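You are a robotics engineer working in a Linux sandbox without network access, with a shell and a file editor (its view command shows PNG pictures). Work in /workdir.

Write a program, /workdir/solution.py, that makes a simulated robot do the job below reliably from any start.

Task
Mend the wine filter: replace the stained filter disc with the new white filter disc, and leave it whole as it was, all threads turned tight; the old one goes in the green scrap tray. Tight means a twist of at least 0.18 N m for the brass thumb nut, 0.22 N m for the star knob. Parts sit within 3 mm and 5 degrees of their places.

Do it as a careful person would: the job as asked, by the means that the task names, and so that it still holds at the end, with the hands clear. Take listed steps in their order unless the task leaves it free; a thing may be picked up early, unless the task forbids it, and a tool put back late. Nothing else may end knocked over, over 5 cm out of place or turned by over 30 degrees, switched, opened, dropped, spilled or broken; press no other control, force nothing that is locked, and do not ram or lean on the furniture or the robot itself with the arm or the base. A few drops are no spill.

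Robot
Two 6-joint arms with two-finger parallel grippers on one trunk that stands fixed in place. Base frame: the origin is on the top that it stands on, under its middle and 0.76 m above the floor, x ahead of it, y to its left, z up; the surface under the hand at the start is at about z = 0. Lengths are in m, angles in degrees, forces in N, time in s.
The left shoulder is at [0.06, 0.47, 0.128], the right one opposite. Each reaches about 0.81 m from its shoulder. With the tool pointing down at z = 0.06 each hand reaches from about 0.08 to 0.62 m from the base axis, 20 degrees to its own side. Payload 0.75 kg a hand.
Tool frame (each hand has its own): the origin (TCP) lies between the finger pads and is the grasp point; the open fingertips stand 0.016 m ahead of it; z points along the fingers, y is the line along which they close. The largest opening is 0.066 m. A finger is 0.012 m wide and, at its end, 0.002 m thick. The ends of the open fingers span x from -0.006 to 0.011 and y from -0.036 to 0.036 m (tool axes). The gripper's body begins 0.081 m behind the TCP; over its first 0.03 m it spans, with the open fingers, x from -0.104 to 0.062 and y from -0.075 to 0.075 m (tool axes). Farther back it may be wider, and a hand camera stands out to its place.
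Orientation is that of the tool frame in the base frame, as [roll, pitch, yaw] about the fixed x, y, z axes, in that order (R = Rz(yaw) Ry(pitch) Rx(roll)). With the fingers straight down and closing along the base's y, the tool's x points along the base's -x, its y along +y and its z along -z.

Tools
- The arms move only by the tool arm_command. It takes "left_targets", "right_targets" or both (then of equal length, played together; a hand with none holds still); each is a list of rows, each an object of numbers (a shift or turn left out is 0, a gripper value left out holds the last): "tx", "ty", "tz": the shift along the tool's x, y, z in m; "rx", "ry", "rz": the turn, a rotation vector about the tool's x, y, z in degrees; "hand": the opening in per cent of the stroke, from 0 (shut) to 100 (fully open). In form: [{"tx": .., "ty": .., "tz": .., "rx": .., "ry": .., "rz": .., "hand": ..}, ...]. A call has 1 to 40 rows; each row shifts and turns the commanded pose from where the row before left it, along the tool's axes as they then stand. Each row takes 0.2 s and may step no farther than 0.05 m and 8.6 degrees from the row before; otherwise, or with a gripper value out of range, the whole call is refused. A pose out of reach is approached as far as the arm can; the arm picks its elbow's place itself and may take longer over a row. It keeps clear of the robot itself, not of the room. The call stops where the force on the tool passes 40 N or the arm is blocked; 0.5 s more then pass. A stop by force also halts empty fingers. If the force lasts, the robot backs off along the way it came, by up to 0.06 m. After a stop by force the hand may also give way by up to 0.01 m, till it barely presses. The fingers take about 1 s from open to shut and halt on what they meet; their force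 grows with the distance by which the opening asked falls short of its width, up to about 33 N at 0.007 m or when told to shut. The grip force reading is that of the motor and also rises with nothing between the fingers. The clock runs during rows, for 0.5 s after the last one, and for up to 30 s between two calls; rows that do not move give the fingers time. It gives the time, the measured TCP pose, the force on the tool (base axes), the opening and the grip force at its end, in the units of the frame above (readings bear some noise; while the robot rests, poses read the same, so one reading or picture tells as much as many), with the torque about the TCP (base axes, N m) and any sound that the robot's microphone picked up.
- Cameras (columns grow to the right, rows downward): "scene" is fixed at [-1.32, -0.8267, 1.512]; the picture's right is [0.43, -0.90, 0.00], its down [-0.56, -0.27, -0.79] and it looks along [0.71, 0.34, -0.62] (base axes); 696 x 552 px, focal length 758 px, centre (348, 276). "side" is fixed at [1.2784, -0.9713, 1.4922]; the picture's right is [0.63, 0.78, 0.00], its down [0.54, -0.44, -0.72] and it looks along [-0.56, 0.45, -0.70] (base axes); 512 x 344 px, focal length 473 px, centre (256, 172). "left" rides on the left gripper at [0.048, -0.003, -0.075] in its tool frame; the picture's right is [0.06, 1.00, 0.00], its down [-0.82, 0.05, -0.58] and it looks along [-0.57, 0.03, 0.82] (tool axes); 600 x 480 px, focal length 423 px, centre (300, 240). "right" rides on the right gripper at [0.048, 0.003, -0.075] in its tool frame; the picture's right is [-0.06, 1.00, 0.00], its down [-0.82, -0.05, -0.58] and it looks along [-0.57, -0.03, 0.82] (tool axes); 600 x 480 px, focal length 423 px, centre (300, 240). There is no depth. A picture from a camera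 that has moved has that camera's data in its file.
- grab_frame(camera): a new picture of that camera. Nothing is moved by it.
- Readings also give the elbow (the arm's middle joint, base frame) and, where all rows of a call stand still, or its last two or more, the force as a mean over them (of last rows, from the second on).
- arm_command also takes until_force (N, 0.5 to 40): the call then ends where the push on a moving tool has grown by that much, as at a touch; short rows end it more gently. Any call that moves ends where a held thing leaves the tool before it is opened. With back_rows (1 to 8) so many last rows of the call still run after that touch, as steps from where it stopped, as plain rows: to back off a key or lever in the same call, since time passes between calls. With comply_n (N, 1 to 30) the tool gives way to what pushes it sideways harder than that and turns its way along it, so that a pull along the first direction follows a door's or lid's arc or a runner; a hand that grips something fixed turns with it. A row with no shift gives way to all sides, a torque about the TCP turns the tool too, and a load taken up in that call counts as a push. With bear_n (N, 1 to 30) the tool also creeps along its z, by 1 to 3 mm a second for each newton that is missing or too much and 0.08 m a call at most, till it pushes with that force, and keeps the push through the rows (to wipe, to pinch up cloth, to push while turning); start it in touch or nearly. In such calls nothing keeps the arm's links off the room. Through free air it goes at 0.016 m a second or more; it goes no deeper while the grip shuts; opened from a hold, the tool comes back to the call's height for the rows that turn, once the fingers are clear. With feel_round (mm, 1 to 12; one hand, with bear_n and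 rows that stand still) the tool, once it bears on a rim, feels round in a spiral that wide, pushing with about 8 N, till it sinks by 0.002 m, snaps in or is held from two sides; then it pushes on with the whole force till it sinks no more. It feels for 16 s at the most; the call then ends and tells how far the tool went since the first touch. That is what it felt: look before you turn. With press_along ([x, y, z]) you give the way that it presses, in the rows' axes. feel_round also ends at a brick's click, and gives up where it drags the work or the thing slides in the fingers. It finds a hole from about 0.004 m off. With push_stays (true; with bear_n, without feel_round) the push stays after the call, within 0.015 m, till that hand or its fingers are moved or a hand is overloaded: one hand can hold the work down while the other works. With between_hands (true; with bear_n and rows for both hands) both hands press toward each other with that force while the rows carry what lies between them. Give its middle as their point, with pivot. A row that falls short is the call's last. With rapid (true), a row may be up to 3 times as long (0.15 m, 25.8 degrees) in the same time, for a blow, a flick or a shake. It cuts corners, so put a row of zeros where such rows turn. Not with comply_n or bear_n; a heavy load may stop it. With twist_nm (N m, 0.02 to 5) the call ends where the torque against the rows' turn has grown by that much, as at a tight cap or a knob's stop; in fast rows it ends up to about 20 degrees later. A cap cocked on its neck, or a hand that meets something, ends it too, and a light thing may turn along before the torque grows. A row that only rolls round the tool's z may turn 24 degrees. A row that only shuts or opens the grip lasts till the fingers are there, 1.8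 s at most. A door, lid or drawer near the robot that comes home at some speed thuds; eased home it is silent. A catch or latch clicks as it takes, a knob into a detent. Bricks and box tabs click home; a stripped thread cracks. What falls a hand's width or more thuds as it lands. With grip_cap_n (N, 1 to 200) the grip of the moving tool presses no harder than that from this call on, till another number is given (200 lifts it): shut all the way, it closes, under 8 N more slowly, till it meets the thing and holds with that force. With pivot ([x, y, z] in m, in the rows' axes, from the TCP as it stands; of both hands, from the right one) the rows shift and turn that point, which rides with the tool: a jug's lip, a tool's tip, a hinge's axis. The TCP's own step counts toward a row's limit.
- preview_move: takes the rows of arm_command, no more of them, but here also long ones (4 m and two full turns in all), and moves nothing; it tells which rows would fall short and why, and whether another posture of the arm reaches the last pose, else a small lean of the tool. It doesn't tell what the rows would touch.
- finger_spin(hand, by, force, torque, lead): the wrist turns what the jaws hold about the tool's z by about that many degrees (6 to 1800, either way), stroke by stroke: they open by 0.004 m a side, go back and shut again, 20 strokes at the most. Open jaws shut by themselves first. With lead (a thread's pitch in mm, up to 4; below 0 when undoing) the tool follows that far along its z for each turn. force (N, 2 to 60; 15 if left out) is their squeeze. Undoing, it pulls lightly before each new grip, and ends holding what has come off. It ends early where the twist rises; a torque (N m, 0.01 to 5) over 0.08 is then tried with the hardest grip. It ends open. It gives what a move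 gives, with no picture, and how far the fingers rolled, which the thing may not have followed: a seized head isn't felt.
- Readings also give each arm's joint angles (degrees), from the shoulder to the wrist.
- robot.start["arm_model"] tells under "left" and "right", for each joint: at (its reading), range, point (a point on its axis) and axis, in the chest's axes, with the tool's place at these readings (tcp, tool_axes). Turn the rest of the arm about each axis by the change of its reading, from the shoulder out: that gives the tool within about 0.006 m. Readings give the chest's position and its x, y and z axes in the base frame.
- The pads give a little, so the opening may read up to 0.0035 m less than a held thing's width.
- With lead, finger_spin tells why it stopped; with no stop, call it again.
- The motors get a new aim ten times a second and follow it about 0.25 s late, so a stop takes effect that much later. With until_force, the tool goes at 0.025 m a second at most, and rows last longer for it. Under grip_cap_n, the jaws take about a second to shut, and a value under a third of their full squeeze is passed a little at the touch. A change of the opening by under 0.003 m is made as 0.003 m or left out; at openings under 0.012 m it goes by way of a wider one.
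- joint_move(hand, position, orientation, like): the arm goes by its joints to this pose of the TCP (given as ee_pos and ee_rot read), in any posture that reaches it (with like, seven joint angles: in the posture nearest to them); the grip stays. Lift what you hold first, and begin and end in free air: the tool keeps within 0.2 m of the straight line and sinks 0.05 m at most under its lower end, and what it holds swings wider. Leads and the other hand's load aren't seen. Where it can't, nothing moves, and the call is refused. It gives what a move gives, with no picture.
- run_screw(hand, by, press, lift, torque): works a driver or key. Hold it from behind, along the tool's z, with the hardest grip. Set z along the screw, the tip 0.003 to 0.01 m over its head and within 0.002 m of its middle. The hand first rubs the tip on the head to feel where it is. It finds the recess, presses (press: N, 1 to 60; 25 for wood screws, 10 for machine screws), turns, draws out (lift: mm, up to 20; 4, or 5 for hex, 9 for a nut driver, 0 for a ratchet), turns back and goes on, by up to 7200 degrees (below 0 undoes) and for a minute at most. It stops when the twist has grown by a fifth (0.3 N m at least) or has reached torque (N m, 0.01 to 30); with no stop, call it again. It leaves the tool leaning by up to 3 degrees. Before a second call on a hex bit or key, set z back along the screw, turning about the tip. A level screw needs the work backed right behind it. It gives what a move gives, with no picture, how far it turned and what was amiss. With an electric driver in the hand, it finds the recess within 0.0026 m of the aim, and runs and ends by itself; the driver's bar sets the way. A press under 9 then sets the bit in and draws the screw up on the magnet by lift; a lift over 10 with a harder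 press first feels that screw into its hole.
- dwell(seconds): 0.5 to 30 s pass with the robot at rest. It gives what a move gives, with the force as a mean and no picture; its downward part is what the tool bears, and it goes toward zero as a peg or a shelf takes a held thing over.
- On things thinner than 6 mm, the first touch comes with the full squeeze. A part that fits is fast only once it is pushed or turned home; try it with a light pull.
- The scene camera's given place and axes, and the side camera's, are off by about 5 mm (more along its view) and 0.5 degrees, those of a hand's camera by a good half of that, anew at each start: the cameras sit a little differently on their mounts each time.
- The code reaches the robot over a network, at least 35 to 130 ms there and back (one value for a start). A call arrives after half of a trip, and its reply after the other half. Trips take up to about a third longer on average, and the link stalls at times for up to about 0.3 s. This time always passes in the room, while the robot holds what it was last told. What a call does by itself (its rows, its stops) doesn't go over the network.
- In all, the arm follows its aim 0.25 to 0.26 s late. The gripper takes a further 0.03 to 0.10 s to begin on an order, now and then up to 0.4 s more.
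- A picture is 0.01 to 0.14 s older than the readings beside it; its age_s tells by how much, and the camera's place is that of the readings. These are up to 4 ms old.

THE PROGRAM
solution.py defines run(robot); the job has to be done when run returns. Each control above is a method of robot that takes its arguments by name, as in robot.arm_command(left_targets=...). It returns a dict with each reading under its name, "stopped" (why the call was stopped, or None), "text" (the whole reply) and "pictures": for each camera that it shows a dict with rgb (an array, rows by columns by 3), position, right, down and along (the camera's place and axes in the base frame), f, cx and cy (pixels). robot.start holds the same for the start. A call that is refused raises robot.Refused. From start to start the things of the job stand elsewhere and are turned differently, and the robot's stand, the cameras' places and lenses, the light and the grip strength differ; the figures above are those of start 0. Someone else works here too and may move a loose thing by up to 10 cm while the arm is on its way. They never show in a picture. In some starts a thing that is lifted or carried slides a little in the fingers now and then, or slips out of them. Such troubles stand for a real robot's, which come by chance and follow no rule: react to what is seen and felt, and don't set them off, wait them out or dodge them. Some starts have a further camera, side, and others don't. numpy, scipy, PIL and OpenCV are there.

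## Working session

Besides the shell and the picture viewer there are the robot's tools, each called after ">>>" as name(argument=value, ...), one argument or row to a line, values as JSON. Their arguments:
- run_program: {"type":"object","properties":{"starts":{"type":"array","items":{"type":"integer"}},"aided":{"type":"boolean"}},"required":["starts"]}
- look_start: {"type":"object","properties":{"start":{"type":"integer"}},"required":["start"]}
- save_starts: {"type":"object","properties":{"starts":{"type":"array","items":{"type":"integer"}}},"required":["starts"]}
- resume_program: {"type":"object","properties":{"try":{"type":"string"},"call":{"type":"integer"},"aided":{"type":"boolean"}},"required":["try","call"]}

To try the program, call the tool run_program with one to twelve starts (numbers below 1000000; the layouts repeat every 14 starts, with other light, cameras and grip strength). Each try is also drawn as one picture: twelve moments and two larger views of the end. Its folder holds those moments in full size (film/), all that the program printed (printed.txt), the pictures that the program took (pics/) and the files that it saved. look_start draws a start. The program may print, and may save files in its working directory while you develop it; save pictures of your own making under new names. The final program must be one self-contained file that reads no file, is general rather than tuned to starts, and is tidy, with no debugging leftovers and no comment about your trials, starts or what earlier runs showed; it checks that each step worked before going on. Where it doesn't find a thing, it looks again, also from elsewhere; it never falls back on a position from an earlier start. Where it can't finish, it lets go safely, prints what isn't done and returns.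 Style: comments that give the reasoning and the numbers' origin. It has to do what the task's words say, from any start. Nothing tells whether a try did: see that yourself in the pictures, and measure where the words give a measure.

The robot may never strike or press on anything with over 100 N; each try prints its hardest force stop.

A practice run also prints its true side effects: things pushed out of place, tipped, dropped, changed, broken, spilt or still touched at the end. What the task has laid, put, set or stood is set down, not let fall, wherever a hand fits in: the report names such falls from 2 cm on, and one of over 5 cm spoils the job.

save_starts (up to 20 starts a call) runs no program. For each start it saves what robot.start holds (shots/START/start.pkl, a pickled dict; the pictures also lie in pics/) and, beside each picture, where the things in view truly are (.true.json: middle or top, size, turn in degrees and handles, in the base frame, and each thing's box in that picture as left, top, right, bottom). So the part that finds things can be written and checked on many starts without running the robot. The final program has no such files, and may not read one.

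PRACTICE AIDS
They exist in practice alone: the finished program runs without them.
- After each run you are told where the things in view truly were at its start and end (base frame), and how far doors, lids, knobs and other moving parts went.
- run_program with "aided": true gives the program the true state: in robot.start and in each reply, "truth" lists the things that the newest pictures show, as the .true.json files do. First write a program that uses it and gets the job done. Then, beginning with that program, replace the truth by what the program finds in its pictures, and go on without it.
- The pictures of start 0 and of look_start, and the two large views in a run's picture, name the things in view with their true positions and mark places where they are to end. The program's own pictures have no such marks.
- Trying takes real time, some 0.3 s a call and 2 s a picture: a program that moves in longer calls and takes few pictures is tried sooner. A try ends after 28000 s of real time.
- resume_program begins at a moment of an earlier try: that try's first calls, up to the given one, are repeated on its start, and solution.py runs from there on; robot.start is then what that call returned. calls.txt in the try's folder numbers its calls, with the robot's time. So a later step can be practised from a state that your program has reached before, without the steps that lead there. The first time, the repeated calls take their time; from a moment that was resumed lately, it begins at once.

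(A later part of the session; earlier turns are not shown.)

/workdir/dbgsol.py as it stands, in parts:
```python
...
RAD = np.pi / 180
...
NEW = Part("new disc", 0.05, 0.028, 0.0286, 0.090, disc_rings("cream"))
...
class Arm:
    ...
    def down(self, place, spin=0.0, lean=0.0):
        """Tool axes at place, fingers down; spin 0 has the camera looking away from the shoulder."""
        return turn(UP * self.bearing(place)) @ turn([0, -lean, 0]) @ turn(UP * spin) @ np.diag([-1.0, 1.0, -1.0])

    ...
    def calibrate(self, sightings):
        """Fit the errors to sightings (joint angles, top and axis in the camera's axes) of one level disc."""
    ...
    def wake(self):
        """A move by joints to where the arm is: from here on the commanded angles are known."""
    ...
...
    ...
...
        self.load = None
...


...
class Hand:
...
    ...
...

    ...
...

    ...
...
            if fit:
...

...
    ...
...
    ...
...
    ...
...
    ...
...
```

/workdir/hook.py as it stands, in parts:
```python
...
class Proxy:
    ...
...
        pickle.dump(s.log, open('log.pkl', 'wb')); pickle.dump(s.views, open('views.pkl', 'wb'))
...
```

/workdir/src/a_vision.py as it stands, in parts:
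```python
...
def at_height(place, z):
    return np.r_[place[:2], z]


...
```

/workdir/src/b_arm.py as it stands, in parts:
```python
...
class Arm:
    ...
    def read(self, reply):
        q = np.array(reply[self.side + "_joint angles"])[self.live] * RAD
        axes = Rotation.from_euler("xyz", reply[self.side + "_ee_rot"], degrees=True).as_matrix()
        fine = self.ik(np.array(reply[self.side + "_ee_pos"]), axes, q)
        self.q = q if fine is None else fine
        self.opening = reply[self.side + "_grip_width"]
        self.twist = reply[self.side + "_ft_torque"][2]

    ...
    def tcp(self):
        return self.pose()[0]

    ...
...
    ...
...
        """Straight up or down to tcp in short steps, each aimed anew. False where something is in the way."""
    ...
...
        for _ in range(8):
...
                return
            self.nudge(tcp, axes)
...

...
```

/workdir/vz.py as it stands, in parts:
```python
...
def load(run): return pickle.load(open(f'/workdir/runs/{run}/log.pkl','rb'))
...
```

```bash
        if not self.send(told):
            return False
        short = np.clip(last - self.q, -RAD, RAD) * gain
        self.leads += [short * (way > 0), short * (way < 0)]
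        overlap = np.maximum(self.leads[1] - self.leads[0] + 0.15 * RAD, 0)
        self.leads += [overlap * (way < 0), -overlap * (way > 0)]
        return True

    def move(self, tcp, axes, step=0.025):
        """A straight move through free air, kept within the arm's reach."""
        change = self.spin(tcp, axes) - self.spin(*self.pose())
        if abs(change) > 45 * RAD:
            self.roll(np.clip(self.q[5] + change, -165 * RAD, 165 * RAD) - self.q[5])
        start, first = self.pose()
        swing = self.bearing(tcp) - self.bearing(start)
        rest = turn_of(first.T @ turn(-UP * swing) @ axes)
        count = int(np.ceil(max(np.linalg.norm(tcp - start) / step, (abs(swing) + np.linalg.norm(rest)) / (6 * RAD), 1)))
        path = [self.q]
        for k in range(1, count + 1):
            place = start + (tcp - start) * k / count
            way = turn(UP * swing * k / count) @ first @ turn(rest * k / count)
            path.append(self.joints_for(self.in_reach(place, way), way, path[-1]))
        if not self.follow(path[1:]):
            self.relax()
            raise Failed("the %s hand met something" % self.side)
        say(self.side[0], "move", mm(tcp), "miss", mm(self.tcp - tcp), (turn_of(self.axes @ axes.T) / RAD).round(1))  #D

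    def nudge(self, tcp, axes):
        """One small step. The wrist joints stay put for slight errors of angle, and the big joints make up for it."""
        now, now_axes = self.pose()
        jacobian = self.fk(self.q + self.errors[:6])[2]
        step = np.linalg.solve(jacobian, np.r_[tcp - now, turn_of(axes @ now_axes.T)])
        step[3:] *= np.abs(step[3:]) > np.array([0.4, 0.2, 1.0]) * RAD
        step[:3] += np.linalg.solve(jacobian[:3, :3], tcp - now - jacobian[:3] @ step)
        count = int(np.abs(step).max() / (4 * RAD)) + 1
        done = self.follow([self.q + step * (k + 1) / count for k in range(count)])
        say("    nudge", mm(tcp), mm(self.tcp - tcp), (turn_of(self.axes @ axes.T) / RAD).round(1))  #D
        return done

    def slide(self, tcp, axes, step=0.004, give=0.007, play=0.0):
        """Straight up or down to tcp in short steps, each aimed anew. False where something is in the way."""
        way, short, free = np.sign(tcp[2] - self.tcp[2]), 0, None
        while way * (tcp[2] - self.tcp[2]) > 0.001:
            now = self.tcp
            if short < 0.002:
                free = self.leads.copy()
            asked = min(step, way * (tcp[2] - now[2]))
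            done = self.nudge(at_height(tcp + np.clip(now - tcp, -play, play), now[2] + way * asked), axes)
            short = max(0, short + 0.6 * (asked - way * (self.tcp[2] - now[2])))
            if short > give or not done:
                self.leads = free
                say("  blocked at", mm(self.tcp))  #D
                return False
        return True

    def settle(self, tcp, axes):
        for _ in range(8):
            if np.all(np.abs((self.tcp - tcp) @ self.axes) < [0.0006, 0.0009, 0.0015]):
                return
            self.nudge(tcp, axes)
        say("  UNSETTLED", mm(self.tcp - tcp))  #D

    def press(self, depth):
        self.follow([self.joints_for(self.tcp - UP * depth, self.axes, self.q)], gain=0)

    def relax(self):
        """Stop pushing: the middle of the leads just carries the arm's weight."""
        self.send([self.q + self.leads.mean(axis=0)])

    def roll(self, angle, rate=20, **options):
        count = int(abs(angle) / (rate * RAD)) + 1
        done = self.send([self.q_told + np.r_[np.zeros(5), angle * (k + 1) / count] for k in range(count)], **options)
        say("  roll", round(angle / RAD), "q6 %.1f lead %.2f" % (self.q[5] / RAD, (self.q_told - self.q)[5] / RAD), mm(self.tcp), "T", self.twist, self.opening)  #D
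        return done

    def shut_on(self, part):
        self.send([], hand=0)
        say("  grip", self.opening, mm(self.tcp))  #D
        self.load = part if abs(self.opening - part.width) < 0.004 else None
        return self.load is part

    def let_go(self):
        self.relax()
        self.load = None
        self.send([], hand=100)
E
cat > src/c_job.py <<'E'


GRIP = 0.005
ROD_TOP = 0.134
TRAVEL = 0.2
HIGH = 0.3
MAST = np.zeros(3)
STROKE = 165 * RAD


class Hand:
    """An arm at work, with what it knows of the table in its own calibrated frame."""

    def __init__(self, robot, side):
        self.arm = Arm(robot, side)
        self.foot = None
        self.places = {}
        self.lean = 0.0

    def down(self, place, spin=0.0):
        return self.arm.down(place, spin, self.lean)

    def travel(self, tcp, axes, height=TRAVEL):
        """To tcp, by way of a height that clears the filter."""
        arm = self.arm
        if apart(tcp, arm.tcp) > 0.03:
            if arm.tcp[2] < height - 0.01:
                arm.move(at_height(arm.tcp, height), arm.axes)
            if tcp[2] < height - 0.01:
                arm.move(at_height(tcp, height), axes)
        arm.move(tcp, axes)

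    def rest(self):
        place = at_height(self.arm.shoulder + 0.22 * toward(self.arm.inward * 10 * RAD), HIGH)
        self.travel(place, self.arm.down(place), HIGH)

    def lookouts(self, guess=None):
        """Views from a fan of high poses, the best for guess first; each with the middle of what it shows."""
        arm = self.arm
        fan = [at_height(arm.shoulder + radius * toward(arm.inward * bearing * RAD), HIGH)
               for radius in (0.25, 0.42) for bearing in (55, 80, 30, 5)]
        fan = [(place, place + 0.12 * toward(arm.bearing(place))) for place in fan if apart(place, MAST) > 0.14]
        for place, middle in fan if guess is None else sorted(fan, key=lambda pair: apart(pair[1], guess)):
            self.travel(place, arm.down(place), HIGH)
            yield arm.look(), middle

    def look_round(self, part, z, guess=None, give=0.003, lean=0.002):
        for view, middle in self.lookouts(guess):
            fit = find(view, part, at_height(middle, z), 0.25, give, lean)
            if fit:
                yield fit.top

    def calibrate(self, part, top, views):
        arm = self.arm
        sightings = []
        for spin, back, z in views:
            heading = arm.bearing(top) - arm.inward * spin * RAD
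            place = at_height(top - back * toward(heading), z)
            if apart(place, MAST) < 0.15:
                continue
            axes = turn(UP * (heading - arm.bearing(place))) @ arm.down(place)
            if abs(arm.spin(place, axes)) > 155 * RAD:
                axes = arm.down(place, np.sign(arm.spin(place, axes)) * 155 * RAD)
            self.travel(place, axes)
            view = arm.look()
            fit = find(view, part, top, 0.06, 0.015, 0.2)
            if fit:
                sightings.append((arm.q, (fit.top - view.place) @ view.axes, fit.axis @ view.axes))
                top, worst = arm.calibrate(sightings)
                say("cal", mm(top), mm(worst), (arm.errors[:6] / RAD).round(1))  #D
        return top if len(sightings) >= 4 and worst < 0.003 else None

    def seat(self, part):
        return self.foot + UP * part.seat

    def on_rod(self, place):
        return apart(place, self.foot) < 0.012

    def hover(self, part, top, spin=0.0):
        place = top + UP * 0.06
        self.travel(place, self.down(top, spin))
        fit = find(self.arm.look(), part, top, 0.035)
        return fit and fit.top

    def locate(self, part, spin=0.0):
        top = self.hover(part, self.places[part], spin)
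        if top is None:
            for seen in self.look_round(part, self.foot[2] + part.height, self.places[part]):
                top = self.hover(part, seen, spin)
                if top is not None:
                    break
            else:
                raise Failed("the %s can't be found" % part.name)
        self.places[part] = top
        return top

    def seize(self, part, top, axes):
        """From just above the part: a last look, down round it and shut."""
        arm = self.arm
        fit = find(arm.look(), part, top, 0.012)
        if not fit:
            return False
        top = self.places[part] = fit.top
        if not arm.slide(top + UP * GRIP, axes):
            return False
        arm.settle(top + UP * GRIP, axes)
        say("  ready", mm((arm.tcp - top) @ axes))  #D
        return arm.shut_on(part)

    def pick(self, part, spin=0.0):
        say("PICK", part.name)  #D
        arm = self.arm
        for _ in range(4):
            top = self.locate(part, spin)
            axes = self.down(top, spin)
            arm.move(top + UP * 0.035, axes)
            if arm.slide(top + UP * 0.02, axes, step=0.006) and self.seize(part, top, axes):
                return
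            arm.let_go()
            arm.move(at_height(arm.tcp, top[2] + 0.06), axes)
        raise Failed("the %s can't be gripped" % part.name)

    def in_hand(self, part):
        """The held part's top and axis in the tool frame."""
        arm = self.arm
        view = arm.look()
        fit = max((refine(view, part.rings, arm.tcp - UP * GRIP, turn(UP * phase * RAD), 0.003, 0.05, (14, 10, 6, 3, 2, 2))
                   for phase in part.phases), key=lambda fit: fit.share)
        say("held", part.name, mm((fit.top - arm.tcp) @ arm.axes), ((fit.axis @ arm.axes)[:2] / RAD).round(1), "share %.2f" % fit.share, arm.opening)  #D
        if fit.share < 0.4:
            fit = Fit(arm.tcp - UP * GRIP, UP, 0.0)
        return (fit.top - arm.tcp) @ arm.axes, fit.axis @ arm.axes

    def over_rod(self, part):
        """The TCP's height at which the held part clears the rod."""
        return self.foot[2] + ROD_TOP + part.height + GRIP + 0.012

    def lift(self, part):
        arm = self.arm
        start, axes = arm.tcp, arm.axes
        if self.on_rod(start):
            clear = self.over_rod(part)
            if not arm.slide(at_height(start, min(clear, self.foot[2] + 0.18)), axes, step=0.006, play=0.001):
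                raise Failed("the %s sticks on the rod" % part.name)
            if arm.tcp[2] < clear - 0.004:
                arm.move(at_height(start, clear), axes, 0.015)
        else:
            arm.slide(start + UP * 0.02, axes, step=0.007, play=0.001)

    def put_down(self, part, spot):
        say("PUT", part.name, mm(spot))  #D
        arm = self.arm
        axes = self.down(spot)
        arm.move(at_height(spot, arm.tcp[2]), axes)
        arm.move(spot + UP * (part.height + GRIP + 0.04), axes)
        offset, axis = self.in_hand(part)
        tcp = spot + UP * part.height - axes @ offset
        arm.move(tcp + UP * 0.016, axes)
        arm.slide(tcp - UP * 0.01, axes, give=0.004)
        say("down at", mm(arm.tcp - tcp))  #D
        self.places[part] = arm.tcp + arm.axes @ offset
        arm.let_go()
        arm.move(arm.tcp + UP * 0.05, axes)

    def regrip(self, part, top, q6):
        arm = self.arm
        for _ in range(3):
            arm.let_go()
            arm.roll(q6 - arm.q[5])
            axes = self.down(top, arm.spin(*arm.pose()))
            arm.nudge(top + UP * 0.017, axes)
            if self.seize(part, top, axes):
                self.foot[:2] = self.places[part][:2]
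                return self.places[part]
        raise Failed("the %s can't be gripped again" % part.name)

    def comes_up(self):
        arm = self.arm
        return arm.slide(arm.tcp + UP * 0.008, self.down(arm.tcp, arm.spin(*arm.pose())), give=0.005, play=0.001)

    def unscrew(self, part):
        arm, top = self.arm, self.places[part]
        for stroke in range(int(part.thread / part.pitch) + 6):
            arm.press(0.004)
            angle = STROKE - arm.q[5]
            arm.roll(angle, 15)
            if self.comes_up():
                say("OFF after", stroke + 1)  #D
                return
            top = self.regrip(part, top + UP * part.pitch * angle / (2 * np.pi), -STROKE)
        raise Failed("the %s doesn't come off" % part.name)

    def thread_on(self, part, spin):
        """Bring the held part over the rod and down it."""
        say("FIT", part.name)  #D
        arm = self.arm
        clear = self.over_rod(part)
        axes = self.down(self.foot, spin)
        arm.move(at_height(arm.tcp, clear), arm.axes)
        arm.move(at_height(self.foot, clear), axes)
        if clear > self.foot[2] + 0.195:
            arm.move(self.foot + UP * 0.195, axes, 0.015)
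        offset, axis = self.in_hand(part)
        tcp = self.seat(part) + UP * part.thread - axes @ offset
        arm.slide(at_height(tcp, arm.tcp[2] - 0.016), axes)
        arm.slide(tcp - UP * 0.008, axes, give=0.005, play=0.001)
        say("fitted", part.name, mm(arm.tcp - tcp))  #D
        arm.look()  #D
        if arm.tcp[2] > tcp[2] + 0.004:
            raise Failed("the %s doesn't go on" % part.name)
        self.places[part] = self.seat(part) + UP * part.thread

    def screw_on(self, part):
        arm, top = self.arm, self.places[part]
        friction = []
        for stroke in range(int(part.thread / part.pitch) + 6):
            arm.press(0.006)
            start = arm.q[5]
            if top[2] - self.seat(part)[2] > part.pitch + 0.0012:
                if arm.roll(-STROKE - start, 12, still=3, twist_nm=0.25):
                    friction.append(arm.twist)
            else:
                while arm.q[5] > -STROKE + 5 * RAD:
                    twist = arm.twist - np.median(friction)
                    arm.roll(-(4 if twist > 0.05 else 15) * RAD, still=3)
                    if twist > 0.05: arm.look()  #D
                    if arm.twist - np.median(friction) > 1.5 * part.tight:
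                        say("TIGHT", arm.twist, friction)  #D
                        return
            if stroke == 0 and self.comes_up():
                raise Failed("the %s's thread doesn't take" % part.name)
            top = self.regrip(part, top + UP * part.pitch * (arm.q[5] - start) / (2 * np.pi), STROKE)
        raise Failed("the %s doesn't get tight" % part.name)


def parking(hand, part, taken):
    """The free place nearest to the filter; taken holds the places and radii of what stands about."""
    room = max(part.radius + 0.01, 0.05)
    best = None
    for radius in np.arange(0.115 + room, 0.4, 0.01):
        for angle in np.arange(0, 360, 5):
            spot = hand.foot + radius * toward(angle * RAD)
            if (0.24 < apart(spot, hand.arm.shoulder) < 0.535 and apart(spot, MAST) > 0.19 and spot[0] > 0
                    and all(apart(spot, place) > room + size for place, size in taken)):
                gap = min(apart(spot, place) - size for place, size in taken)
                if best is None or gap > best[0]:
                    best = gap, spot
        if best:
            return best[1]
    raise Failed("there is no room for the %s" % part.name)


def mend(robot):
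    worker, helper = Hand(robot, "left"), Hand(robot, "right")
    for hand in (worker, helper):
        hand.arm.wake()
    helper.rest()
    for top in worker.look_round(NEW, 0.042, give=0.015, lean=0.2):
        top = worker.calibrate(NEW, top, [(50, 0.08, 0.25), (-40, 0.09, 0.2), (10, 0.06, 0.13), (70, 0.1, 0.21),
                                          (-120, 0.08, 0.21), (130, 0.15, 0.22), (135, 0.2, 0.21)])
        if top is not None:
            break
    else:
        raise Failed("the new disc can't be found")
    worker.places[NEW] = top
    table = top[2] - 0.042
    for top in worker.look_round(KNOB, table + KNOB.seat, np.array([0.2, 0, 0])):
        top = worker.hover(KNOB, top)
        if top is not None:
            break
    else:
        raise Failed("the filter can't be found")
    worker.foot = at_height(top, table)
    taken = [(worker.places[NEW], 0.106)]
    spots = {}
    for part in (DOME, KNOB, NUT):
        spots[part] = parking(worker, part, taken)
        taken.append((spots[part], 0.095 if part is DOME else 0.04))

    for part in (KNOB, DOME, NUT):
        worker.places[part] = worker.seat(part)
        worker.pick(part, -155 * RAD if part.pitch else 0)
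        worker.foot[:2] = worker.places[part][:2]
        if part.pitch:
            worker.unscrew(part)
        worker.lift(part)
        worker.put_down(part, spots[part])
    worker.rest()

    for top in helper.look_round(OLD, OLD.seat, worker.foot, give=0.015, lean=0.2):
        top = helper.calibrate(OLD, top, [(0, 0.12, 0.25), (40, 0.1, 0.22), (-50, 0.08, 0.21), (0, 0.06, 0.19),
                                          (80, 0.05, 0.2), (-90, 0.04, 0.2)])
        if top is not None:
            break
    else:
        raise Failed("the stained disc can't be found")
    helper.places[OLD], helper.foot, helper.lean = top, top - UP * OLD.seat, 12 * RAD
    for view, _ in helper.lookouts():
        tray = find_tray(view, helper.foot[2])
        if tray is not None:
            break
    else:
        raise Failed("the tray can't be found")
    helper.pick(OLD)
    helper.lift(OLD)
    helper.put_down(OLD, tray)
    helper.arm.look()  #D
    helper.rest()

    for part in (NEW, NUT, DOME, KNOB):
        spin = 155 * RAD if part.pitch else 0
        worker.pick(part)
        worker.lift(part)
        worker.thread_on(part, spin)
        if part.pitch:
            worker.screw_on(part)
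        worker.arm.let_go()
        worker.arm.move(worker.seat(part) + UP * 0.06, worker.arm.axes)
        top = worker.hover(part, worker.seat(part))
        say("SEATED", part.name, top is not None and mm(top - worker.seat(part)))  #D
    worker.rest()


def run(robot):
    robot = Proxy(robot)  #D
    try:
        mend(robot)
    except Failed as why:
        print("Not finished:", why)
    finally:  #D
        robot.finish()  #D
E
cat > hook.py <<'E'
import pickle, numpy as np
np.set_printoptions(suppress=True, precision=4, linewidth=250)
P=None
def mm(v): return (np.asarray(v)*1000).round(1)
def say(*a):
    if P is None:
        if VERBOSE: print(*a)
        return
    with open('dbg.txt','a') as f: print('%d %.0f'%(len(P.log)-1,P.t),*a,file=f)
VERBOSE=False
def saw(arm):
    import sys
    f=sys._getframe(2); tag=f.f_code.co_name+' '+getattr(f.f_locals.get('part'),'name','')
    P.views.append((tag,arm.side,len(P.log)-1,arm.q.copy(),arm.errors.copy(),arm.opening))
    say('#',tag,changed(P.log[-1][2].get('truth')))
class Proxy:
    def __init__(s, robot):
        global P; P=s; _last.clear()
        s._r = robot; s.views = []; s.start = robot.start; s.Refused = robot.Refused; s.log = [('start', {}, robot.start)]; s.t=0
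    def __getattr__(s, name):
        def call(**kw):
            r = getattr(s._r, name)(**kw); q=dict(r); s.t=r.get('t',s.t)
            q['pictures']={k:{a:b for a,b in p.items() if a!='rgb'} for k,p in r.get('pictures',{}).items()}
            s.log.append((name, kw, q))
            e=[l for l in r['text'].split('\n') if not l.startswith(('t:','left_','right_','chest','head','left joints','right joints'))]
            if name!='grab_frame' and e: say('EVENT',str(e)[:260])
            return r
        return call
    def finish(s):
        if any(r[2].get('truth') for r in s.log[:1]):
            r=s._r.grab_frame(camera='scene'); say('# end',changed(r.get('truth')))
        pickle.dump(s.log, open('log.pkl', 'wb')); pickle.dump(s.views, open('views.pkl', 'wb'))
_last={}
def changed(truth):
    out=[]
    for t in truth or []:
        if 'centre' not in t: continue
        n=t['name'].replace('filter ','').replace('brass thumb ','').replace('star ','').replace('wine ','').replace(' disc','')
        v=(tuple(round(x*1000) for x in t['centre']),t.get('tilt'),t.get('yaw'))
        if v not in _last.setdefault(n,[]):
            _last[n]=(_last[n]+[v])[-(2 if n=='white' else 1):]; out.append('%s %s t%s y%s'%(n,*v))
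    return '; '.join(out)
E
cat > build.py <<'E'
import sys,glob
final='final' in sys.argv
text=''.join(open(f).read() for f in sorted(glob.glob('/workdir/src/*.py')))
open('/workdir/dbgsol.py','w').write(text)
if final: text=''.join(l for l in text.splitlines(True) if not l.rstrip().endswith('#D'))
else: text="import sys; sys.path.insert(0,'/workdir')\n"+text
compile(text,'solution.py','exec'); open('/workdir/solution.py','w').write(text); print(len(text.splitlines()),'lines')
E
cat > off.py <<'E'
import glob,pickle,sys
from dbgsol import *
import hook
from PIL import Image
class Run:
    def __init__(s,run,start=None):
        s.dir=d=sorted(glob.glob('/workdir/runs/%03d_start%s'%(run,'*' if start is None else start)))[0]
        s.log,s.views=pickle.load(open(d+'/log.pkl','rb')),pickle.load(open(d+'/views.pkl','rb'))
        class R: start=s.log[0][2]
        s.arms={k:Arm(R,k) for k in ('left','right')}
    def rgb(s,n,side): return np.array(Image.open('%s/pics/%03d_%s.png'%(s.dir,n+1,side)).convert('RGB'))
    def view(s,n):
        tag,side,i,q,err,op=[v for v in s.views if v[2]==n][0][:6]; a=s.arms[side]; a.q,a.errors,a.opening=q,err,op
        pic=dict(s.log[i][2]['pictures'][side]); pic['rgb']=s.rgb(i,side); v=a.view_of(pic); v.tool=a.pose(); v.truth=s.log[i][2].get('truth'); v.tag=tag; v.arm=a
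        return v
def crop(v,c,half=110,scale=3,rings=(),axes=np.eye(3),gain=1.0,img=None):
    u=np.round(v.project(np.array(c))).astype(int); M=np.float32([[scale,0,-(u[0]-half)*scale],[0,scale,-(u[1]-half)*scale]])
    im=cv2.warpAffine(np.clip((v.raw if img is None else img)*float(gain),0,255).astype(np.uint8),M,(2*half*scale,)*2,flags=cv2.INTER_CUBIC)
    for r in rings:
        P=c+r.points@axes.T
        if r.half: P=P[r.half*((v.place-P)*(r.outward@axes.T)).sum(1)>0]
        for p in v.project(P): cv2.circle(im,tuple(np.round((p-u+half)*scale).astype(int)),1,(255,0,0) if r.coarse else (0,255,0),-1)
    return im
def sheet(ims,c,name='a',width=1400):
    ims=list(ims)
    while len(ims)%c: ims.append(ims[0]*0)
    im=np.vstack([np.hstack(ims[i:i+c]) for i in range(0,len(ims),c)]); s=min(1,width/im.shape[1])
    Image.fromarray(cv2.resize(im,None,fx=s,fy=s,interpolation=cv2.INTER_AREA)).save('/workdir/v/%s.png'%name)
E
cat > pv.py <<'E'
# pv.py COLS RUN:START:n1,n2,tagpart ...   -> v/a.png
from off import *
ims=[]
for a in sys.argv[2:]:
    run,start,keys=a.split(':'); R=Run(int(run),start or None)
    for v in R.views:
        if any((k==str(v[2]) if k.isdigit() else k in v[0]) for k in keys.split(',')):
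            im=R.rgb(v[2],v[1]).copy(); cv2.putText(im,'%s %s %d'%(start,v[0],v[2]),(5,25),0,0.8,(255,0,0),2); ims.append(im)
sheet(ims,int(sys.argv[1]))
E
cat > dg.sh <<'E'
#!/bin/bash
# dg.sh RUN_startN [from-pattern] [to-pattern]
f=$(ls -d /workdir/runs/$1* | head -1)/dbg.txt; [ -d /workdir/runs/$1 ] && f=/workdir/runs/$1/dbg.txt
awk -v a="${2:-.}" -v b="${3:-ZZZZ}" '$0~a{p=1} p{print} p&&$0~b{exit}' $f | tr -s ' ' | sed 's/\[ /[/g; s/ \]/]/g; s/\[\]$//'
E
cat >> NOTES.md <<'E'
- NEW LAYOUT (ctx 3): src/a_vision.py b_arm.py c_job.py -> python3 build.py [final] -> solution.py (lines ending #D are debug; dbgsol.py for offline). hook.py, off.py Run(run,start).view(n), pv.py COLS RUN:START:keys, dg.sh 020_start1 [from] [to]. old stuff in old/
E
python3 build.py && python3 -c "import dbgsol"
```

```text
890 lines
```

>>> run_program(
  starts=[1],
  aided=true,
)

```text
start 1: the program ran to its end; ended at 245 s after 180 calls; force stops 0; side effects: filter dome is still touched; picture: runs/020_start1/film.png
truly, at the start (base frame, m): white filter disc middle [0.245, -0.007, 0.048], turned -90.0 degrees; white filter disc middle [0.27, 0.208, 0.028], turned -90.0 degrees; filter dome middle [0.245, -0.007, 0.078], turned -90.0 degrees; brass thumb nut middle [0.245, -0.007, 0.097], turned -90.0 degrees; star knob middle [0.245, -0.007, 0.14], turned -90.0 degrees; stained filter disc middle [0.245, -0.007, 0.076], turned -90.0 degrees; green scrap tray top [0.314, -0.229, 0.004], turned -102.0 degrees; wine filter base middle [0.245, -0.007, 0.067], turned -90.0 degrees; disc board middle [0.27, 0.208, 0.015], turned -90.0 degrees; scrap tray middle [0.314, -0.229, 0.014], turned -102.0 degrees; glass middle [0.603, 0.15, 0.045], turned -170.0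 degrees; water carafe middle [0.61, 0.278, 0.105], turned 180.0 degrees
truly, at the end (base frame, m): white filter disc middle [0.245, -0.007, 0.048], turned -90.0 degrees; white filter disc middle [0.27, 0.208, 0.028], turned -90.0 degrees; filter dome middle [0.246, -0.008, 0.127], turned -90.0 degrees; brass thumb nut middle [0.245, -0.007, 0.097], turned -90.0 degrees; star knob middle [0.108, 0.159, 0.014], turned -127.0 degrees; stained filter disc middle [0.245, -0.007, 0.076], turned -90.0 degrees; green scrap tray top [0.314, -0.229, 0.004], turned -102.0 degrees; wine filter base middle [0.245, -0.007, 0.067], turned -90.0 degrees; disc board middle [0.27, 0.208, 0.015], turned -90.0 degrees; scrap tray middle [0.314, -0.229, 0.014], turned -102.0 degrees; wine filter leaflet middle [0.54, -0.415, 0.133], turned -89.0 degrees; glass middle [0.603, 0.15, 0.045], turned -170.0 degrees
Not finished: the dome sticks on the rod
```

```bash
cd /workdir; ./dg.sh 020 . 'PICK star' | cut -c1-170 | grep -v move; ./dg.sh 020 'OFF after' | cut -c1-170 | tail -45
```

```text
0 0 marks left 116 [3.9 -1.3 -3.6]
0 0 marks right 100 [-7.8 -1.1 2.7]
3 3 roll 60 q6 119.5 lead 0.15 [267.6 -108.9 301.7] T 0.08 0.0659
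5 11 roll -60 q6 0.2 lead -0.12 [275.9 88.4 302.9] T 0.13 0.0659
7 13 # lookouts white (245, -7, 48) t0 y-90.0; white (270, 208, 28) t0 y-90.0; dome (245, -7, 78) t0 y-90.0; nut (245, -7, 97) t0 y-90.0; knob (245, -7, 140) t0 y-90.0; s
7 13 find new disc [299.6 213.4 44.6] d [27.3 46.5 2.6] share 0.99 [-5.8 -3.3]
8 15 roll 62 q6 61.1 lead 0.27 [201.5 269.7 304.] T -0.12 0.0659
10 17 # calibrate new disc water carafe (610, 278, 105) t0 y180.0
10 17 find new disc [301.2 208.3 46.7] d [1.6 -5. 2.1] share 0.96 [-6. -2.8]
10 17 cal [276.8 199.7 39.1] 0.0 [-2.8 0.3 0.1 6.5 0.6 0.2]
11 19 roll -117 q6 -54.9 lead -0.22 [217.8 206. 251.4] T 0.12 0.0659
13 20 # calibrate new disc orange (520, 463, 38) t17 y-178.0; fruit bowl (555, 453, 36) t0 y180.0; apple (592, 454, 37) t3 y-179.0; glass (603, 150, 45) t0 y-170.0
13 20 find new disc [267.4 208.3 38.4] d [-9.5 8.6 -0.7] share 0.97 [0.5 -0.9]
13 20 cal [277.8 205.9 40.9] 0.0 [-3. -0.2 0.1 6.6 0.2 5.8]
14 22 roll 58 q6 7.3 lead 0.27 [278.6 291.7 202.9] T -0.14 0.0659
17 25 # calibrate new disc 
17 25 find new disc [278. 206.5 40.3] d [0.2 0.6 -0.6] share 0.98 [0.1 0.]
17 25 cal [278.1 205.4 41.6] 0.2 [-2.9 -0. -0.3 6.6 0.6 5.8]
19 28 roll 75 q6 81.5 lead 0.34 [232.5 244. 201.5] T -0.15 0.0659
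21 29 # calibrate new disc 
21 29 find new disc [277.4 205.4 41.5] d [-0.7 0. -0.1] share 0.98 [-0. 0.]
21 29 cal [277.6 205.3 41.8] 0.2 [-2.9 -0.3 -0.1 6.6 0.6 5.7]
22 33 roll -217 q6 -135.1 lead -0.62 [183.5 170.6 208.9] T 0.08 0.0659
24 35 # calibrate new disc 
24 35 find new disc [277.3 205.4 42.] d [-0.4 0. 0.3] share 0.99 [-0.1 -0.3]
24 35 cal [276.9 204.8 41.9] 0.3 [-2.8 -0.3 -0.1 6.6 0.6 5.6]
25 39 roll 275 q6 139.5 lead 0.51 [357.9 216.4 208.9] T -0.11 0.0659
27 41 # calibrate new disc 
27 41 find new disc [276.7 204.9 41.4] d [-0.2 0.1 -0.6] share 0.99 [-0.3 -0.1]
27 41 cal [275.8 204.1 41.9] 0.3 [-2.6 -0.4 -0. 6.6 0.6 5.5]
29 43 # calibrate new disc 
29 43 find new disc [276.8 203.7 41.5] d [1.1 -0.4 -0.4] share 0.99 [-0.2 -0.]
29 43 cal [275. 203.4 42.1] 0.6 [-2.4 -0.4 -0.2 6.6 0.8 5.6]
31 47 roll -152 q6 -4.7 lead -0.48 [240.4 36.5 291.5] T 0.18 0.0659
33 49 # lookouts 
33 49 find star knob [375.5 -294. 158.3] d [221.7 -232.2 5.2] share 0.45 [-0. 0.]
35 52 # lookouts 
35 52 find star knob [249.9 -10.3 153.3] d [125.6 -115.9 0.2] share 0.60 [-0. 0.]
37 55 # hover star knob 
37 55 find star knob [252. -11.5 152.7] d [2.1 -1.2 -0.6] share 0.88 [0. -0.]
37 55 PICK star knob
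142 207 roll -170 q6 -4.8 lead 0.07 [248.8 -11.2 178.3] T 0.1 0.0383
143 210 l move [113.8 153.2 177.2] miss [0.8 0.7 4.9] [-1.5 -0.1 -0.2]
144 211 l move [113.8 153.2 72.1] miss [-0.4 -0.5 1.5] [-0.5 -0.1 -0.3]
145 211 # in_hand star knob knob (108, 160, 57) t0 y-127.0
145 211 held star knob [0.2 0.2 2.6] [-0.1 0.3] share 0.93 0.0383
146 212 l move [113.7 153. 45.7] miss [-0.1 0.1 1.4] [-0. 0.1 -0.]
147 214 nudge [113.7 153. 43.1] [0.2 0.2 0.6] [-0. 0.1 0.2]
148 214 nudge [113.7 153. 39.7] [-1.1 -0.2 -0.1] [-0.1 0.1 0.3]
149 215 nudge [113.7 153. 35.6] [-0.5 0.5 -0.7] [0.2 0.1 0.5]
150 216 nudge [113.7 153. 30.9] [-0.2 -1. -0.4] [0.2 0.1 0.5]
151 217 nudge [113.7 153. 26.5] [0.1 -0.7 2.6] [-0.1 0.1 0.5]
152 218 nudge [113.7 153. 25.1] [0.1 -0.7 4.1] [-0.4 0. 0.7]
152 218 blocked at [113.8 152.3 29.2]
152 218 down at [0.1 -0.7 -0.5]
155 222 l move [113.9 152.1 79.2] miss [-0.8 -0.6 4.4] [-0.7 0. -0.8]
155 222 PICK dome
156 223 l move [113.1 151.5 200.] miss [0.1 -1.6 1.7] [-0.1 0.1 0.2]
157 226 l move [251.5 -11.9 200.] miss [0.7 1. -2.4] [0.4 -0. -0.]
158 227 l move [251.5 -11.9 186.1] miss [-0.3 -2.3 -7.2] [0.3 0.4 0.3]
159 227 # hover dome knob (108, 159, 14) t0 y-127.0
159 227 find dome [251.8 -11.6 125.1] d [0.3 0.3 -1.] share 0.92 [0. -0.]
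160 228 l move [251.8 -11.6 160.1] miss [0.8 1.3 -3.5] [0.3 0.2 -0.2]
161 229 nudge [251.8 -11.6 150.6] [0.5 0.9 -0.6] [0.1 -0.2 -0.4]
162 230 nudge [251.8 -11.6 145.1] [-0.2 -0.6 -2.5] [0.3 -0. -0.5]
163 230 # seize dome 
163 230 find dome [252. -11.7 125.4] d [0.2 -0.1 0.2] share 0.88 [0. -0.]
164 231 nudge [252. -11.7 138.6] [-0.2 -0.4 -0.] [0.2 -0.1 -0.5]
165 232 nudge [252. -11.7 134.6] [-0.4 -0.1 -0.1] [0.3 -0. -0.4]
166 233 nudge [252. -11.7 130.5] [-0.3 -0.1 -1.9] [-0. -0.1 -0.5]
167 234 nudge [252. -11.7 130.4] [0.1 -0.1 -0.9] [-0. -0.1 -0.4]
167 234 ready [-0.1 0.1 -4.1]
168 235 grip 0.0348 [252.3 -11.9 129.7]
169 236 nudge [252.3 -11.9 135.7] [-0.3 0.8 -1.2] [0.3 -0. -0.]
170 237 nudge [252.1 -11. 140.5] [-0. -0.3 0.] [0.3 -0. -0.1]
171 238 nudge [252.1 -11.3 146.5] [0.4 0. -1.4] [0.1 -0.1 -0.]
172 238 nudge [252.5 -11.3 151.1] [-0.1 -0.2 0.6] [0.2 -0.1 0.]
173 239 nudge [252.4 -11.4 157.7] [0.2 -1.1 0.8] [-0.2 -0.2 -0.]
174 240 nudge [252.6 -12.5 164.5] [0.1 -0.3 -5.1] [0.5 0.2 0.]
175 241 nudge [252.8 -12.8 165.4] [0. -0.4 -1.3] [0.3 0.2 0.]
176 242 nudge [252.8 -12.9 170.1] [-0.2 0. -1.2] [0.2 0.2 0.]
177 243 nudge [252.6 -12.8 174.9] [-0. 0.2 0.4] [-0.3 -0.1 0.]
178 244 nudge [252.6 -12.6 180.1] [0.3 0.2 -1.7] [-0. -0. -0.]
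179 245 nudge [252.9 -12.4 180.1] [-0.1 0.3 -1.7] [0.2 0. 0.]
179 245 blocked at [252.8 -12.1 178.4]
179 245 # end dome (246, -8, 127) t0 y-90.0
```

```bash
cd /workdir && python3 - <<'E'
import re
p='src/b_arm.py'; s=open(p).read()
old=s[s.index("    def slide("):s.index("    def settle(")]
new='''    def slide(self, tcp, axes, step=0.004, give=0.011, play=0.0):
        """Straight up or down to tcp in short steps, each aimed anew. False where something is in the way."""
        way, short, free = np.sign(tcp[2] - self.tcp[2]), 0, None
        while way * (tcp[2] - self.tcp[2]) > 0.001:
            now = self.tcp
            if short == 0:
                free = self.leads.copy()
            asked = min(step, way * (tcp[2] - now[2]))
            done = self.nudge(at_height(tcp + np.clip(now - tcp, -play, play), now[2] + way * asked), axes)
            gained = way * (self.tcp[2] - now[2])
            short = 0 if gained > 0.6 * asked else short + asked - gained
            if short > give or not done:
                self.leads = free
                say("  blocked at", mm(self.tcp))  #D
                return False
        return True

'''
open(p,'w').write(s.replace(old,new))
p='src/c_job.py'; s=open(p).read()
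s=s.replace("give=0.004)","give=0.007)").replace("give=0.005,","give=0.008,").replace("GRIP = 0.005","GRIP = 0.006")
open(p,'w').write(s)
E
python3 build.py
```

```text
891 lines
```

>>> run_program(
  starts=[1],
  aided=true,
)

```text
start 1: the program ran to its end; ended at 224 s after 161 calls; force stops 0; side effects: none; picture: runs/021_start1/film.png
truly, at the start (base frame, m): white filter disc middle [0.245, -0.007, 0.048], turned -90.0 degrees; white filter disc middle [0.27, 0.208, 0.028], turned -90.0 degrees; filter dome middle [0.245, -0.007, 0.078], turned -90.0 degrees; brass thumb nut middle [0.245, -0.007, 0.097], turned -90.0 degrees; star knob middle [0.245, -0.007, 0.14], turned -90.0 degrees; stained filter disc middle [0.245, -0.007, 0.076], turned -90.0 degrees; green scrap tray top [0.314, -0.229, 0.004], turned -102.0 degrees; wine filter base middle [0.245, -0.007, 0.067], turned -90.0 degrees; disc board middle [0.27, 0.208, 0.015], turned -90.0 degrees; scrap tray middle [0.314, -0.229, 0.014], turned -102.0 degrees; glass middle [0.603, 0.15, 0.045], turned -170.0 degrees; water carafe middle [0.61, 0.278, 0.105], turned 180.0 degrees
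truly, at the end (base frame, m): white filter disc middle [0.245, -0.007, 0.048], turned -90.0 degrees; white filter disc middle [0.27, 0.208, 0.028], turned -90.0 degrees; filter dome middle [0.245, -0.007, 0.078], turned -90.0 degrees; brass thumb nut middle [0.245, -0.007, 0.097], turned -90.0 degrees; star knob middle [0.233, -0.012, 0.143], turned -86.0 degrees; stained filter disc middle [0.245, -0.007, 0.076], turned -90.0 degrees; green scrap tray top [0.314, -0.229, 0.004], turned -102.0 degrees; wine filter base middle [0.245, -0.007, 0.067], turned -90.0 degrees; disc board middle [0.27, 0.208, 0.015], turned -90.0 degrees; scrap tray middle [0.314, -0.229, 0.014], turned -102.0 degrees; wine filter leaflet middle [0.54, -0.415, 0.133], turned -89.0 degrees; glass middle [0.603, 0.15, 0.045], turned -170.0 degrees
Not finished: the star knob slipped from the fingers
```

```bash
cd /workdir && ./dg.sh 021 'PICK star' | cut -c1-200 | grep -v nudge | tail -42;  ./dg.sh 021 | tail -22 | cut -c1-200
```

```text
74 98 ready [0.3 -0.5 -5.8]
75 100 grip 0.0383 [251.8 -11.6 156.8]
77 106 roll 330 q6 164.5 lead 0.44 [251.8 -11.6 157.5] T -0.09 0.0383
79 108 blocked at [251.7 -11.7 157.4]
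82 114 roll -330 q6 -164.4 lead -0.63 [250.9 -10. 157.] T 0.07 0.0659
84 115 # seize star knob knob (245, -7, 142) t0 y-155.0
84 115 find star knob [252.2 -12.4 154.4] d [0.3 -0.3 0.7] share 0.85 [0. -0.]
88 119 ready [-0.2 0.3 -6.3]
89 120 grip 0.0383 [251.8 -12. 160.8]
91 127 roll 330 q6 164.6 lead 0.40 [251.8 -12. 161.7] T -0.2 0.0383
94 130 blocked at [252. -12. 161.8]
97 136 roll -330 q6 -164.6 lead -0.39 [251. -11.7 160.9] T 0.13 0.0659
99 137 # seize star knob knob (245, -7, 143) t0 y175.0
99 137 find star knob [252. -12.4 155.5] d [-0.2 -0.1 -0.] share 0.80 [0. -0.]
106 144 ready [0.1 -0.5 -5.4]
107 145 grip 0.0383 [252.1 -11.9 158.1]
109 151 roll 330 q6 164.4 lead 0.37 [251.8 -12. 159.2] T -0.12 0.0383
112 154 blocked at [251.9 -11.6 159.4]
115 160 roll -330 q6 -164.5 lead -0.48 [251.4 -12.2 158.7] T 0.11 0.0659
117 161 # seize star knob knob (245, -7, 144) t0 y145.0
117 161 find star knob [252.2 -11.8 156.2] d [0.2 0.6 -0.4] share 0.88 [0. -0.]
125 169 ready [0.3 -0.2 -5.4]
126 170 grip 0.0386 [251.6 -11.1 158.9]
128 176 roll 330 q6 164.4 lead 0.57 [251.9 -10.6 159.9] T -0.1 0.0386
130 178 blocked at [251.9 -10.8 159.8]
133 184 roll -330 q6 -164.3 lead -0.67 [250.8 -9.7 161.5] T 0.09 0.0659
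135 185 # seize star knob knob (245, -7, 145) t0 y115.0
135 185 find star knob [251.9 -11.8 157.4] d [-0.3 -0. 0.] share 0.88 [-0. 0.]
137 187 ready [-0.1 0.7 -5.9]
138 189 grip 0.0386 [251.7 -11.2 162.8]
140 195 roll 330 q6 164.4 lead 0.53 [251.7 -11.1 163.5] T -0.16 0.0386
142 197 blocked at [251.7 -11.3 163.5]
145 203 roll -330 q6 -164.5 lead -0.50 [250.8 -11.6 166.3] T 0.14 0.0659
147 204 # seize star knob knob (245, -7, 146) t0 y85.0
147 204 find star knob [251.9 -11.8 158.5] d [-0.1 -0. -0.1] share 0.83 [-0. -0.]
152 209 ready [-0.2 0.5 -5.8]
153 210 grip 0.0386 [251.7 -11.6 164.3]
155 217 roll 330 q6 164.6 lead 0.07 [251.2 -11.1 165.1] T -0.13 0.0383
157 218 OFF after 7
159 220 PUT star knob [114. 152.5 -0.6]
160 224 EVENT ['stopped in row 10 (left hand): the held thing left the tool; the commanded pose is now the measured one']
160 224 # end knob (233, -12, 143) t30 y-86.0
142 197 nudge [251.8 -11.4 167.7] [-0.1 0.1 -4.2] [0.9 0. 0.5]
142 197 blocked at [251.7 -11.3 163.5]
145 203 roll -330 q6 -164.5 lead -0.50 [250.8 -11.6 166.3] T 0.14 0.0659
146 204 nudge [251.9 -11.8 175.6] [-0.9 0.6 3.] [0.1 -0. -0.2]
147 204 # seize star knob knob (245, -7, 146) t0 y85.0
147 204 find star knob [251.9 -11.8 158.5] d [-0.1 -0. -0.1] share 0.83 [-0. -0.]
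148 205 nudge [251.9 -11.8 174.6] [0.7 0.4 1.6] [-0.3 -0.1 -0.2]
149 206 nudge [251.9 -11.8 172.3] [-0.2 -1.1 0.2] [-0.2 0. -0.3]
150 207 nudge [251.9 -11.8 168.5] [0.3 0.4 0.5] [0.1 0.1 -0.2]
151 208 nudge [251.9 -11.8 165.] [0.1 -0.2 1.2] [0. 0.1 -0.2]
152 209 nudge [251.9 -11.8 164.5] [-0.5 -0.2 -0.2] [0. 0.1 -0.3]
152 209 ready [-0.2 0.5 -5.8]
153 210 grip 0.0386 [251.7 -11.6 164.3]
155 217 roll 330 q6 164.6 lead 0.07 [251.2 -11.1 165.1] T -0.13 0.0383
156 218 nudge [251.2 -11.1 169.1] [-0.1 0.7 -1.1] [0.2 -0. 0.3]
157 218 nudge [251.1 -10.4 172.] [-0. -1.2 4.] [-0.3 -0.3 0.3]
157 218 OFF after 7
158 219 nudge [251.1 -11.6 178.4] [-0.3 0.5 -2.5] [0.5 0.3 -0.1]
159 220 nudge [250.8 -11.1 178.4] [-0. -0.3 -0.6] [-0. 0.1 -0.]
159 220 PUT star knob [114. 152.5 -0.6]
160 224 EVENT ['stopped in row 10 (left hand): the held thing left the tool; the commanded pose is now the measured one']
160 224 # end knob (233, -12, 143) t30 y-86.0
```

View /workdir/runs/021_start1/film.png

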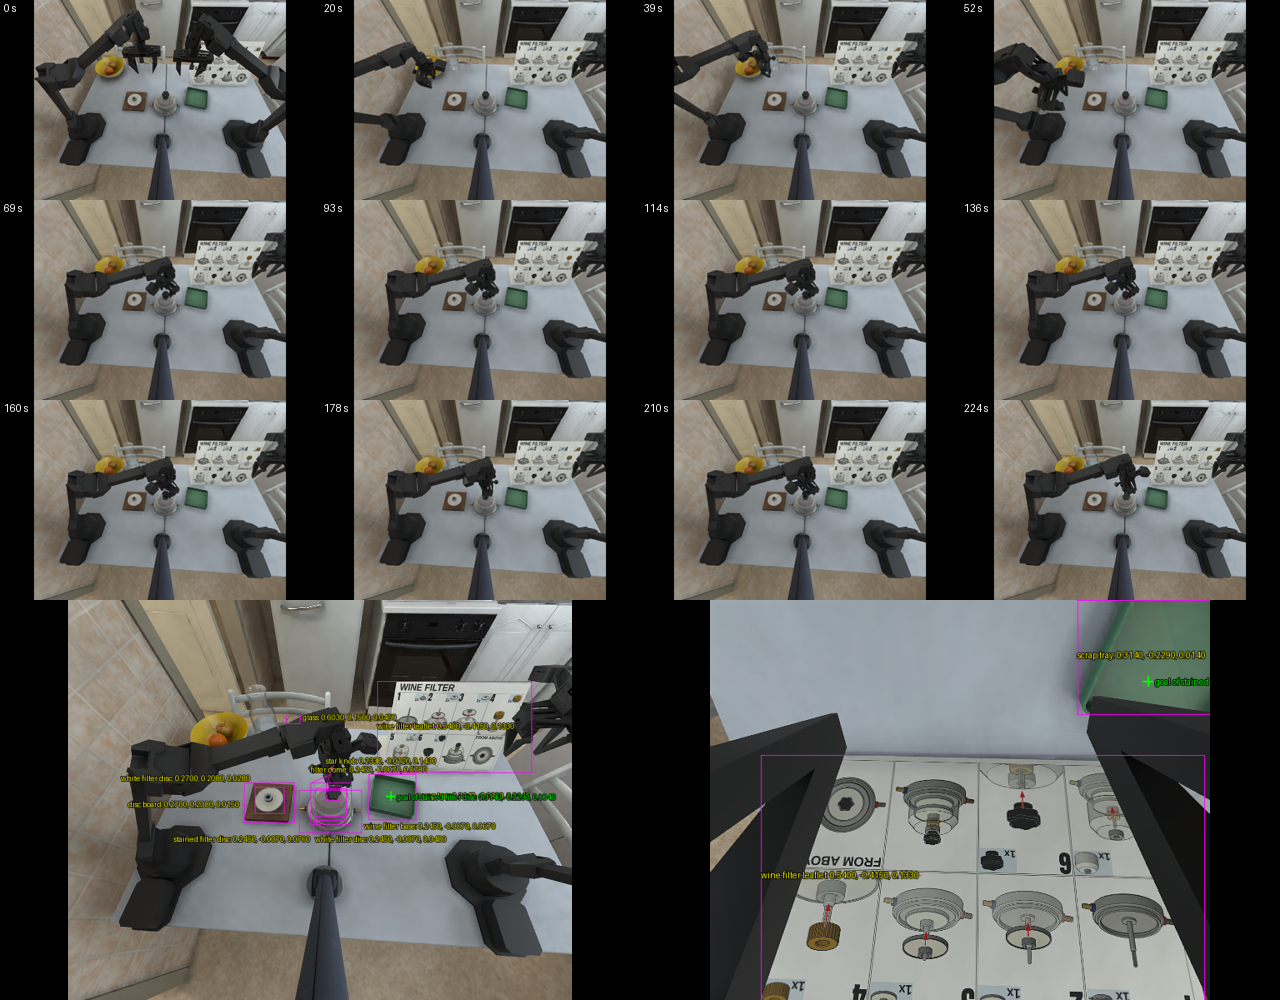

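```bash
cd /workdir && python3 - <<'E'
import pickle
for d,ns in (('021_start1',range(155,161)),('019_start1',range(178,184))):
    log=pickle.load(open(f'runs/{d}/log.pkl','rb'))
    for n in ns:
        name,kw,r=log[n]
        print(n,name,len(kw.get('left_targets',[])),r['t'],r['left_ee_pos'],r['left_grip_width'],r['left_finger_force'],r['left_force'],r['stopped'])
E
./dg.sh 020 'OFF after' 'PUT' | cut -c1-150; grep -c . runs/01[34]*/dbg.txt
```

```text
155 arm_command 23 216.6 [0.2485, -0.0141, 0.1648] 0.0383 32.8 [6.0, -11.9, 4.8] None
156 arm_command 2 217.5 [0.2484, -0.0134, 0.1676] 0.0383 33.4 [-4.6, 17.3, -4.4] None
157 arm_command 2 218.5 [0.2483, -0.0146, 0.1756] 0.0383 33.0 [4.0, -12.0, 1.2] None
158 arm_command 2 219.4 [0.248, -0.0141, 0.1754] 0.0383 32.6 [-4.5, 17.2, -5.6] None
159 arm_command 2 220.4 [0.248, -0.0144, 0.1774] 0.0383 32.9 [7.2, -17.5, 3.4] None
160 arm_command 10 223.6 [0.2475, -0.0148, 0.1794] 0.0 25.9 [0.9, -1.4, 0.2] stopped in row 10 (left hand): the held thing left the tool; the commanded pose is now the measured one
178 arm_command 2 237.0 [0.2486, -0.0142, 0.1458] 0.0348 33.4 [0.2, 0.8, -7.6] None
179 arm_command 2 238.0 [0.2486, -0.0143, 0.1479] 0.0348 32.9 [0.7, 2.4, -7.6] None
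180 arm_command 6 239.8 [0.2491, -0.0143, 0.1834] 0.0348 32.7 [-5.7, 13.4, -7.5] None
181 arm_command 6 241.5 [0.2412, 0.0037, 0.244] 0.0348 33.2 [0.2, -0.2, -7.2] None
182 arm_command 12 244.2 [0.3793, 0.1376, 0.2486] 0.0 25.2 [-2.3, 3.9, -2.8] stopped in row 9 (left hand): the held thing left the tool; the commanded pose is now the measured one
139 202 OFF after 7
140 204 nudge [249.2 -10.2 177.9] [0. 0.1 -2.6] [0. -0.1 0.]
141 204 nudge [249.2 -10. 178.1] [-0.1 -0.2 -0.9] [-0.1 -0.1 -0.]
141 204 PUT star knob [113.8 153.2 0.1]
runs/013_start1/dbg.txt:143
runs/014_start1/dbg.txt:180Traceback (most recent call last):
  File "<stdin>", line 6, in <module>
KeyError: 't'
```

```bash
cd /workdir && cat > ex_carry.py <<'E'
from dbgsol import *
import dbgsol
def run(robot):
    robot=Proxy(robot)
    try:
        w=Hand(robot,'left'); h=Hand(robot,'right'); w.arm.wake(); h.arm.wake(); h.rest(); arm=w.arm
        for top in w.look_round(NEW,0.042,give=0.015,lean=0.2):
            top=w.calibrate(NEW,top,[(50,0.08,0.25),(-40,0.09,0.2),(10,0.06,0.13),(70,0.1,0.21),(-120,0.08,0.21)]); break
        w.places[NEW]=top; w.foot=at_height(top-[0.025,0.215,0],top[2]-0.042)
        A=at_height(top+[0.15,0.0,0],w.foot[2]); B=A+[-0.02,0.14,0]; out=[]
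        for cyc in range(5):
            dbgsol.GRIP=0.006 if cyc%2==0 else 0.0035
            w.pick(NEW); t0=robot.t; ev=[]
            try:
                w.lift(NEW); arm.move(at_height(arm.tcp,0.11),arm.axes); o0=w.in_hand(NEW)
                for k in range(6):
                    p=at_height((A,B)[k%2],0.11); arm.move(p,arm.down(p)); o=w.in_hand(NEW)
                    d=mm(o[0]-o0[0]); a=((o[1]-o0[1])[:2]/RAD).round(1); o0=o
                    if np.abs(d).max()>0.5 or np.abs(a).max()>1: ev.append('%.0fs %s %s'%(robot.t-t0,d,a))
                w.put_down(NEW,A)
            except Slipped:
                ev.append('%.0fs SLIP'%(robot.t-t0)); w.places[NEW]=at_height(arm.tcp,w.foot[2]+0.028); arm.let_go()
            out.append('%d:%s'%(cyc,ev))
        print(' '.join(out))
    except Failed as e: print(out,e)
    finally: robot.finish()
E
echo "import sys; sys.path.insert(0,'/workdir')
from ex_carry import run" > solution.py
```

```text
(no output)
```

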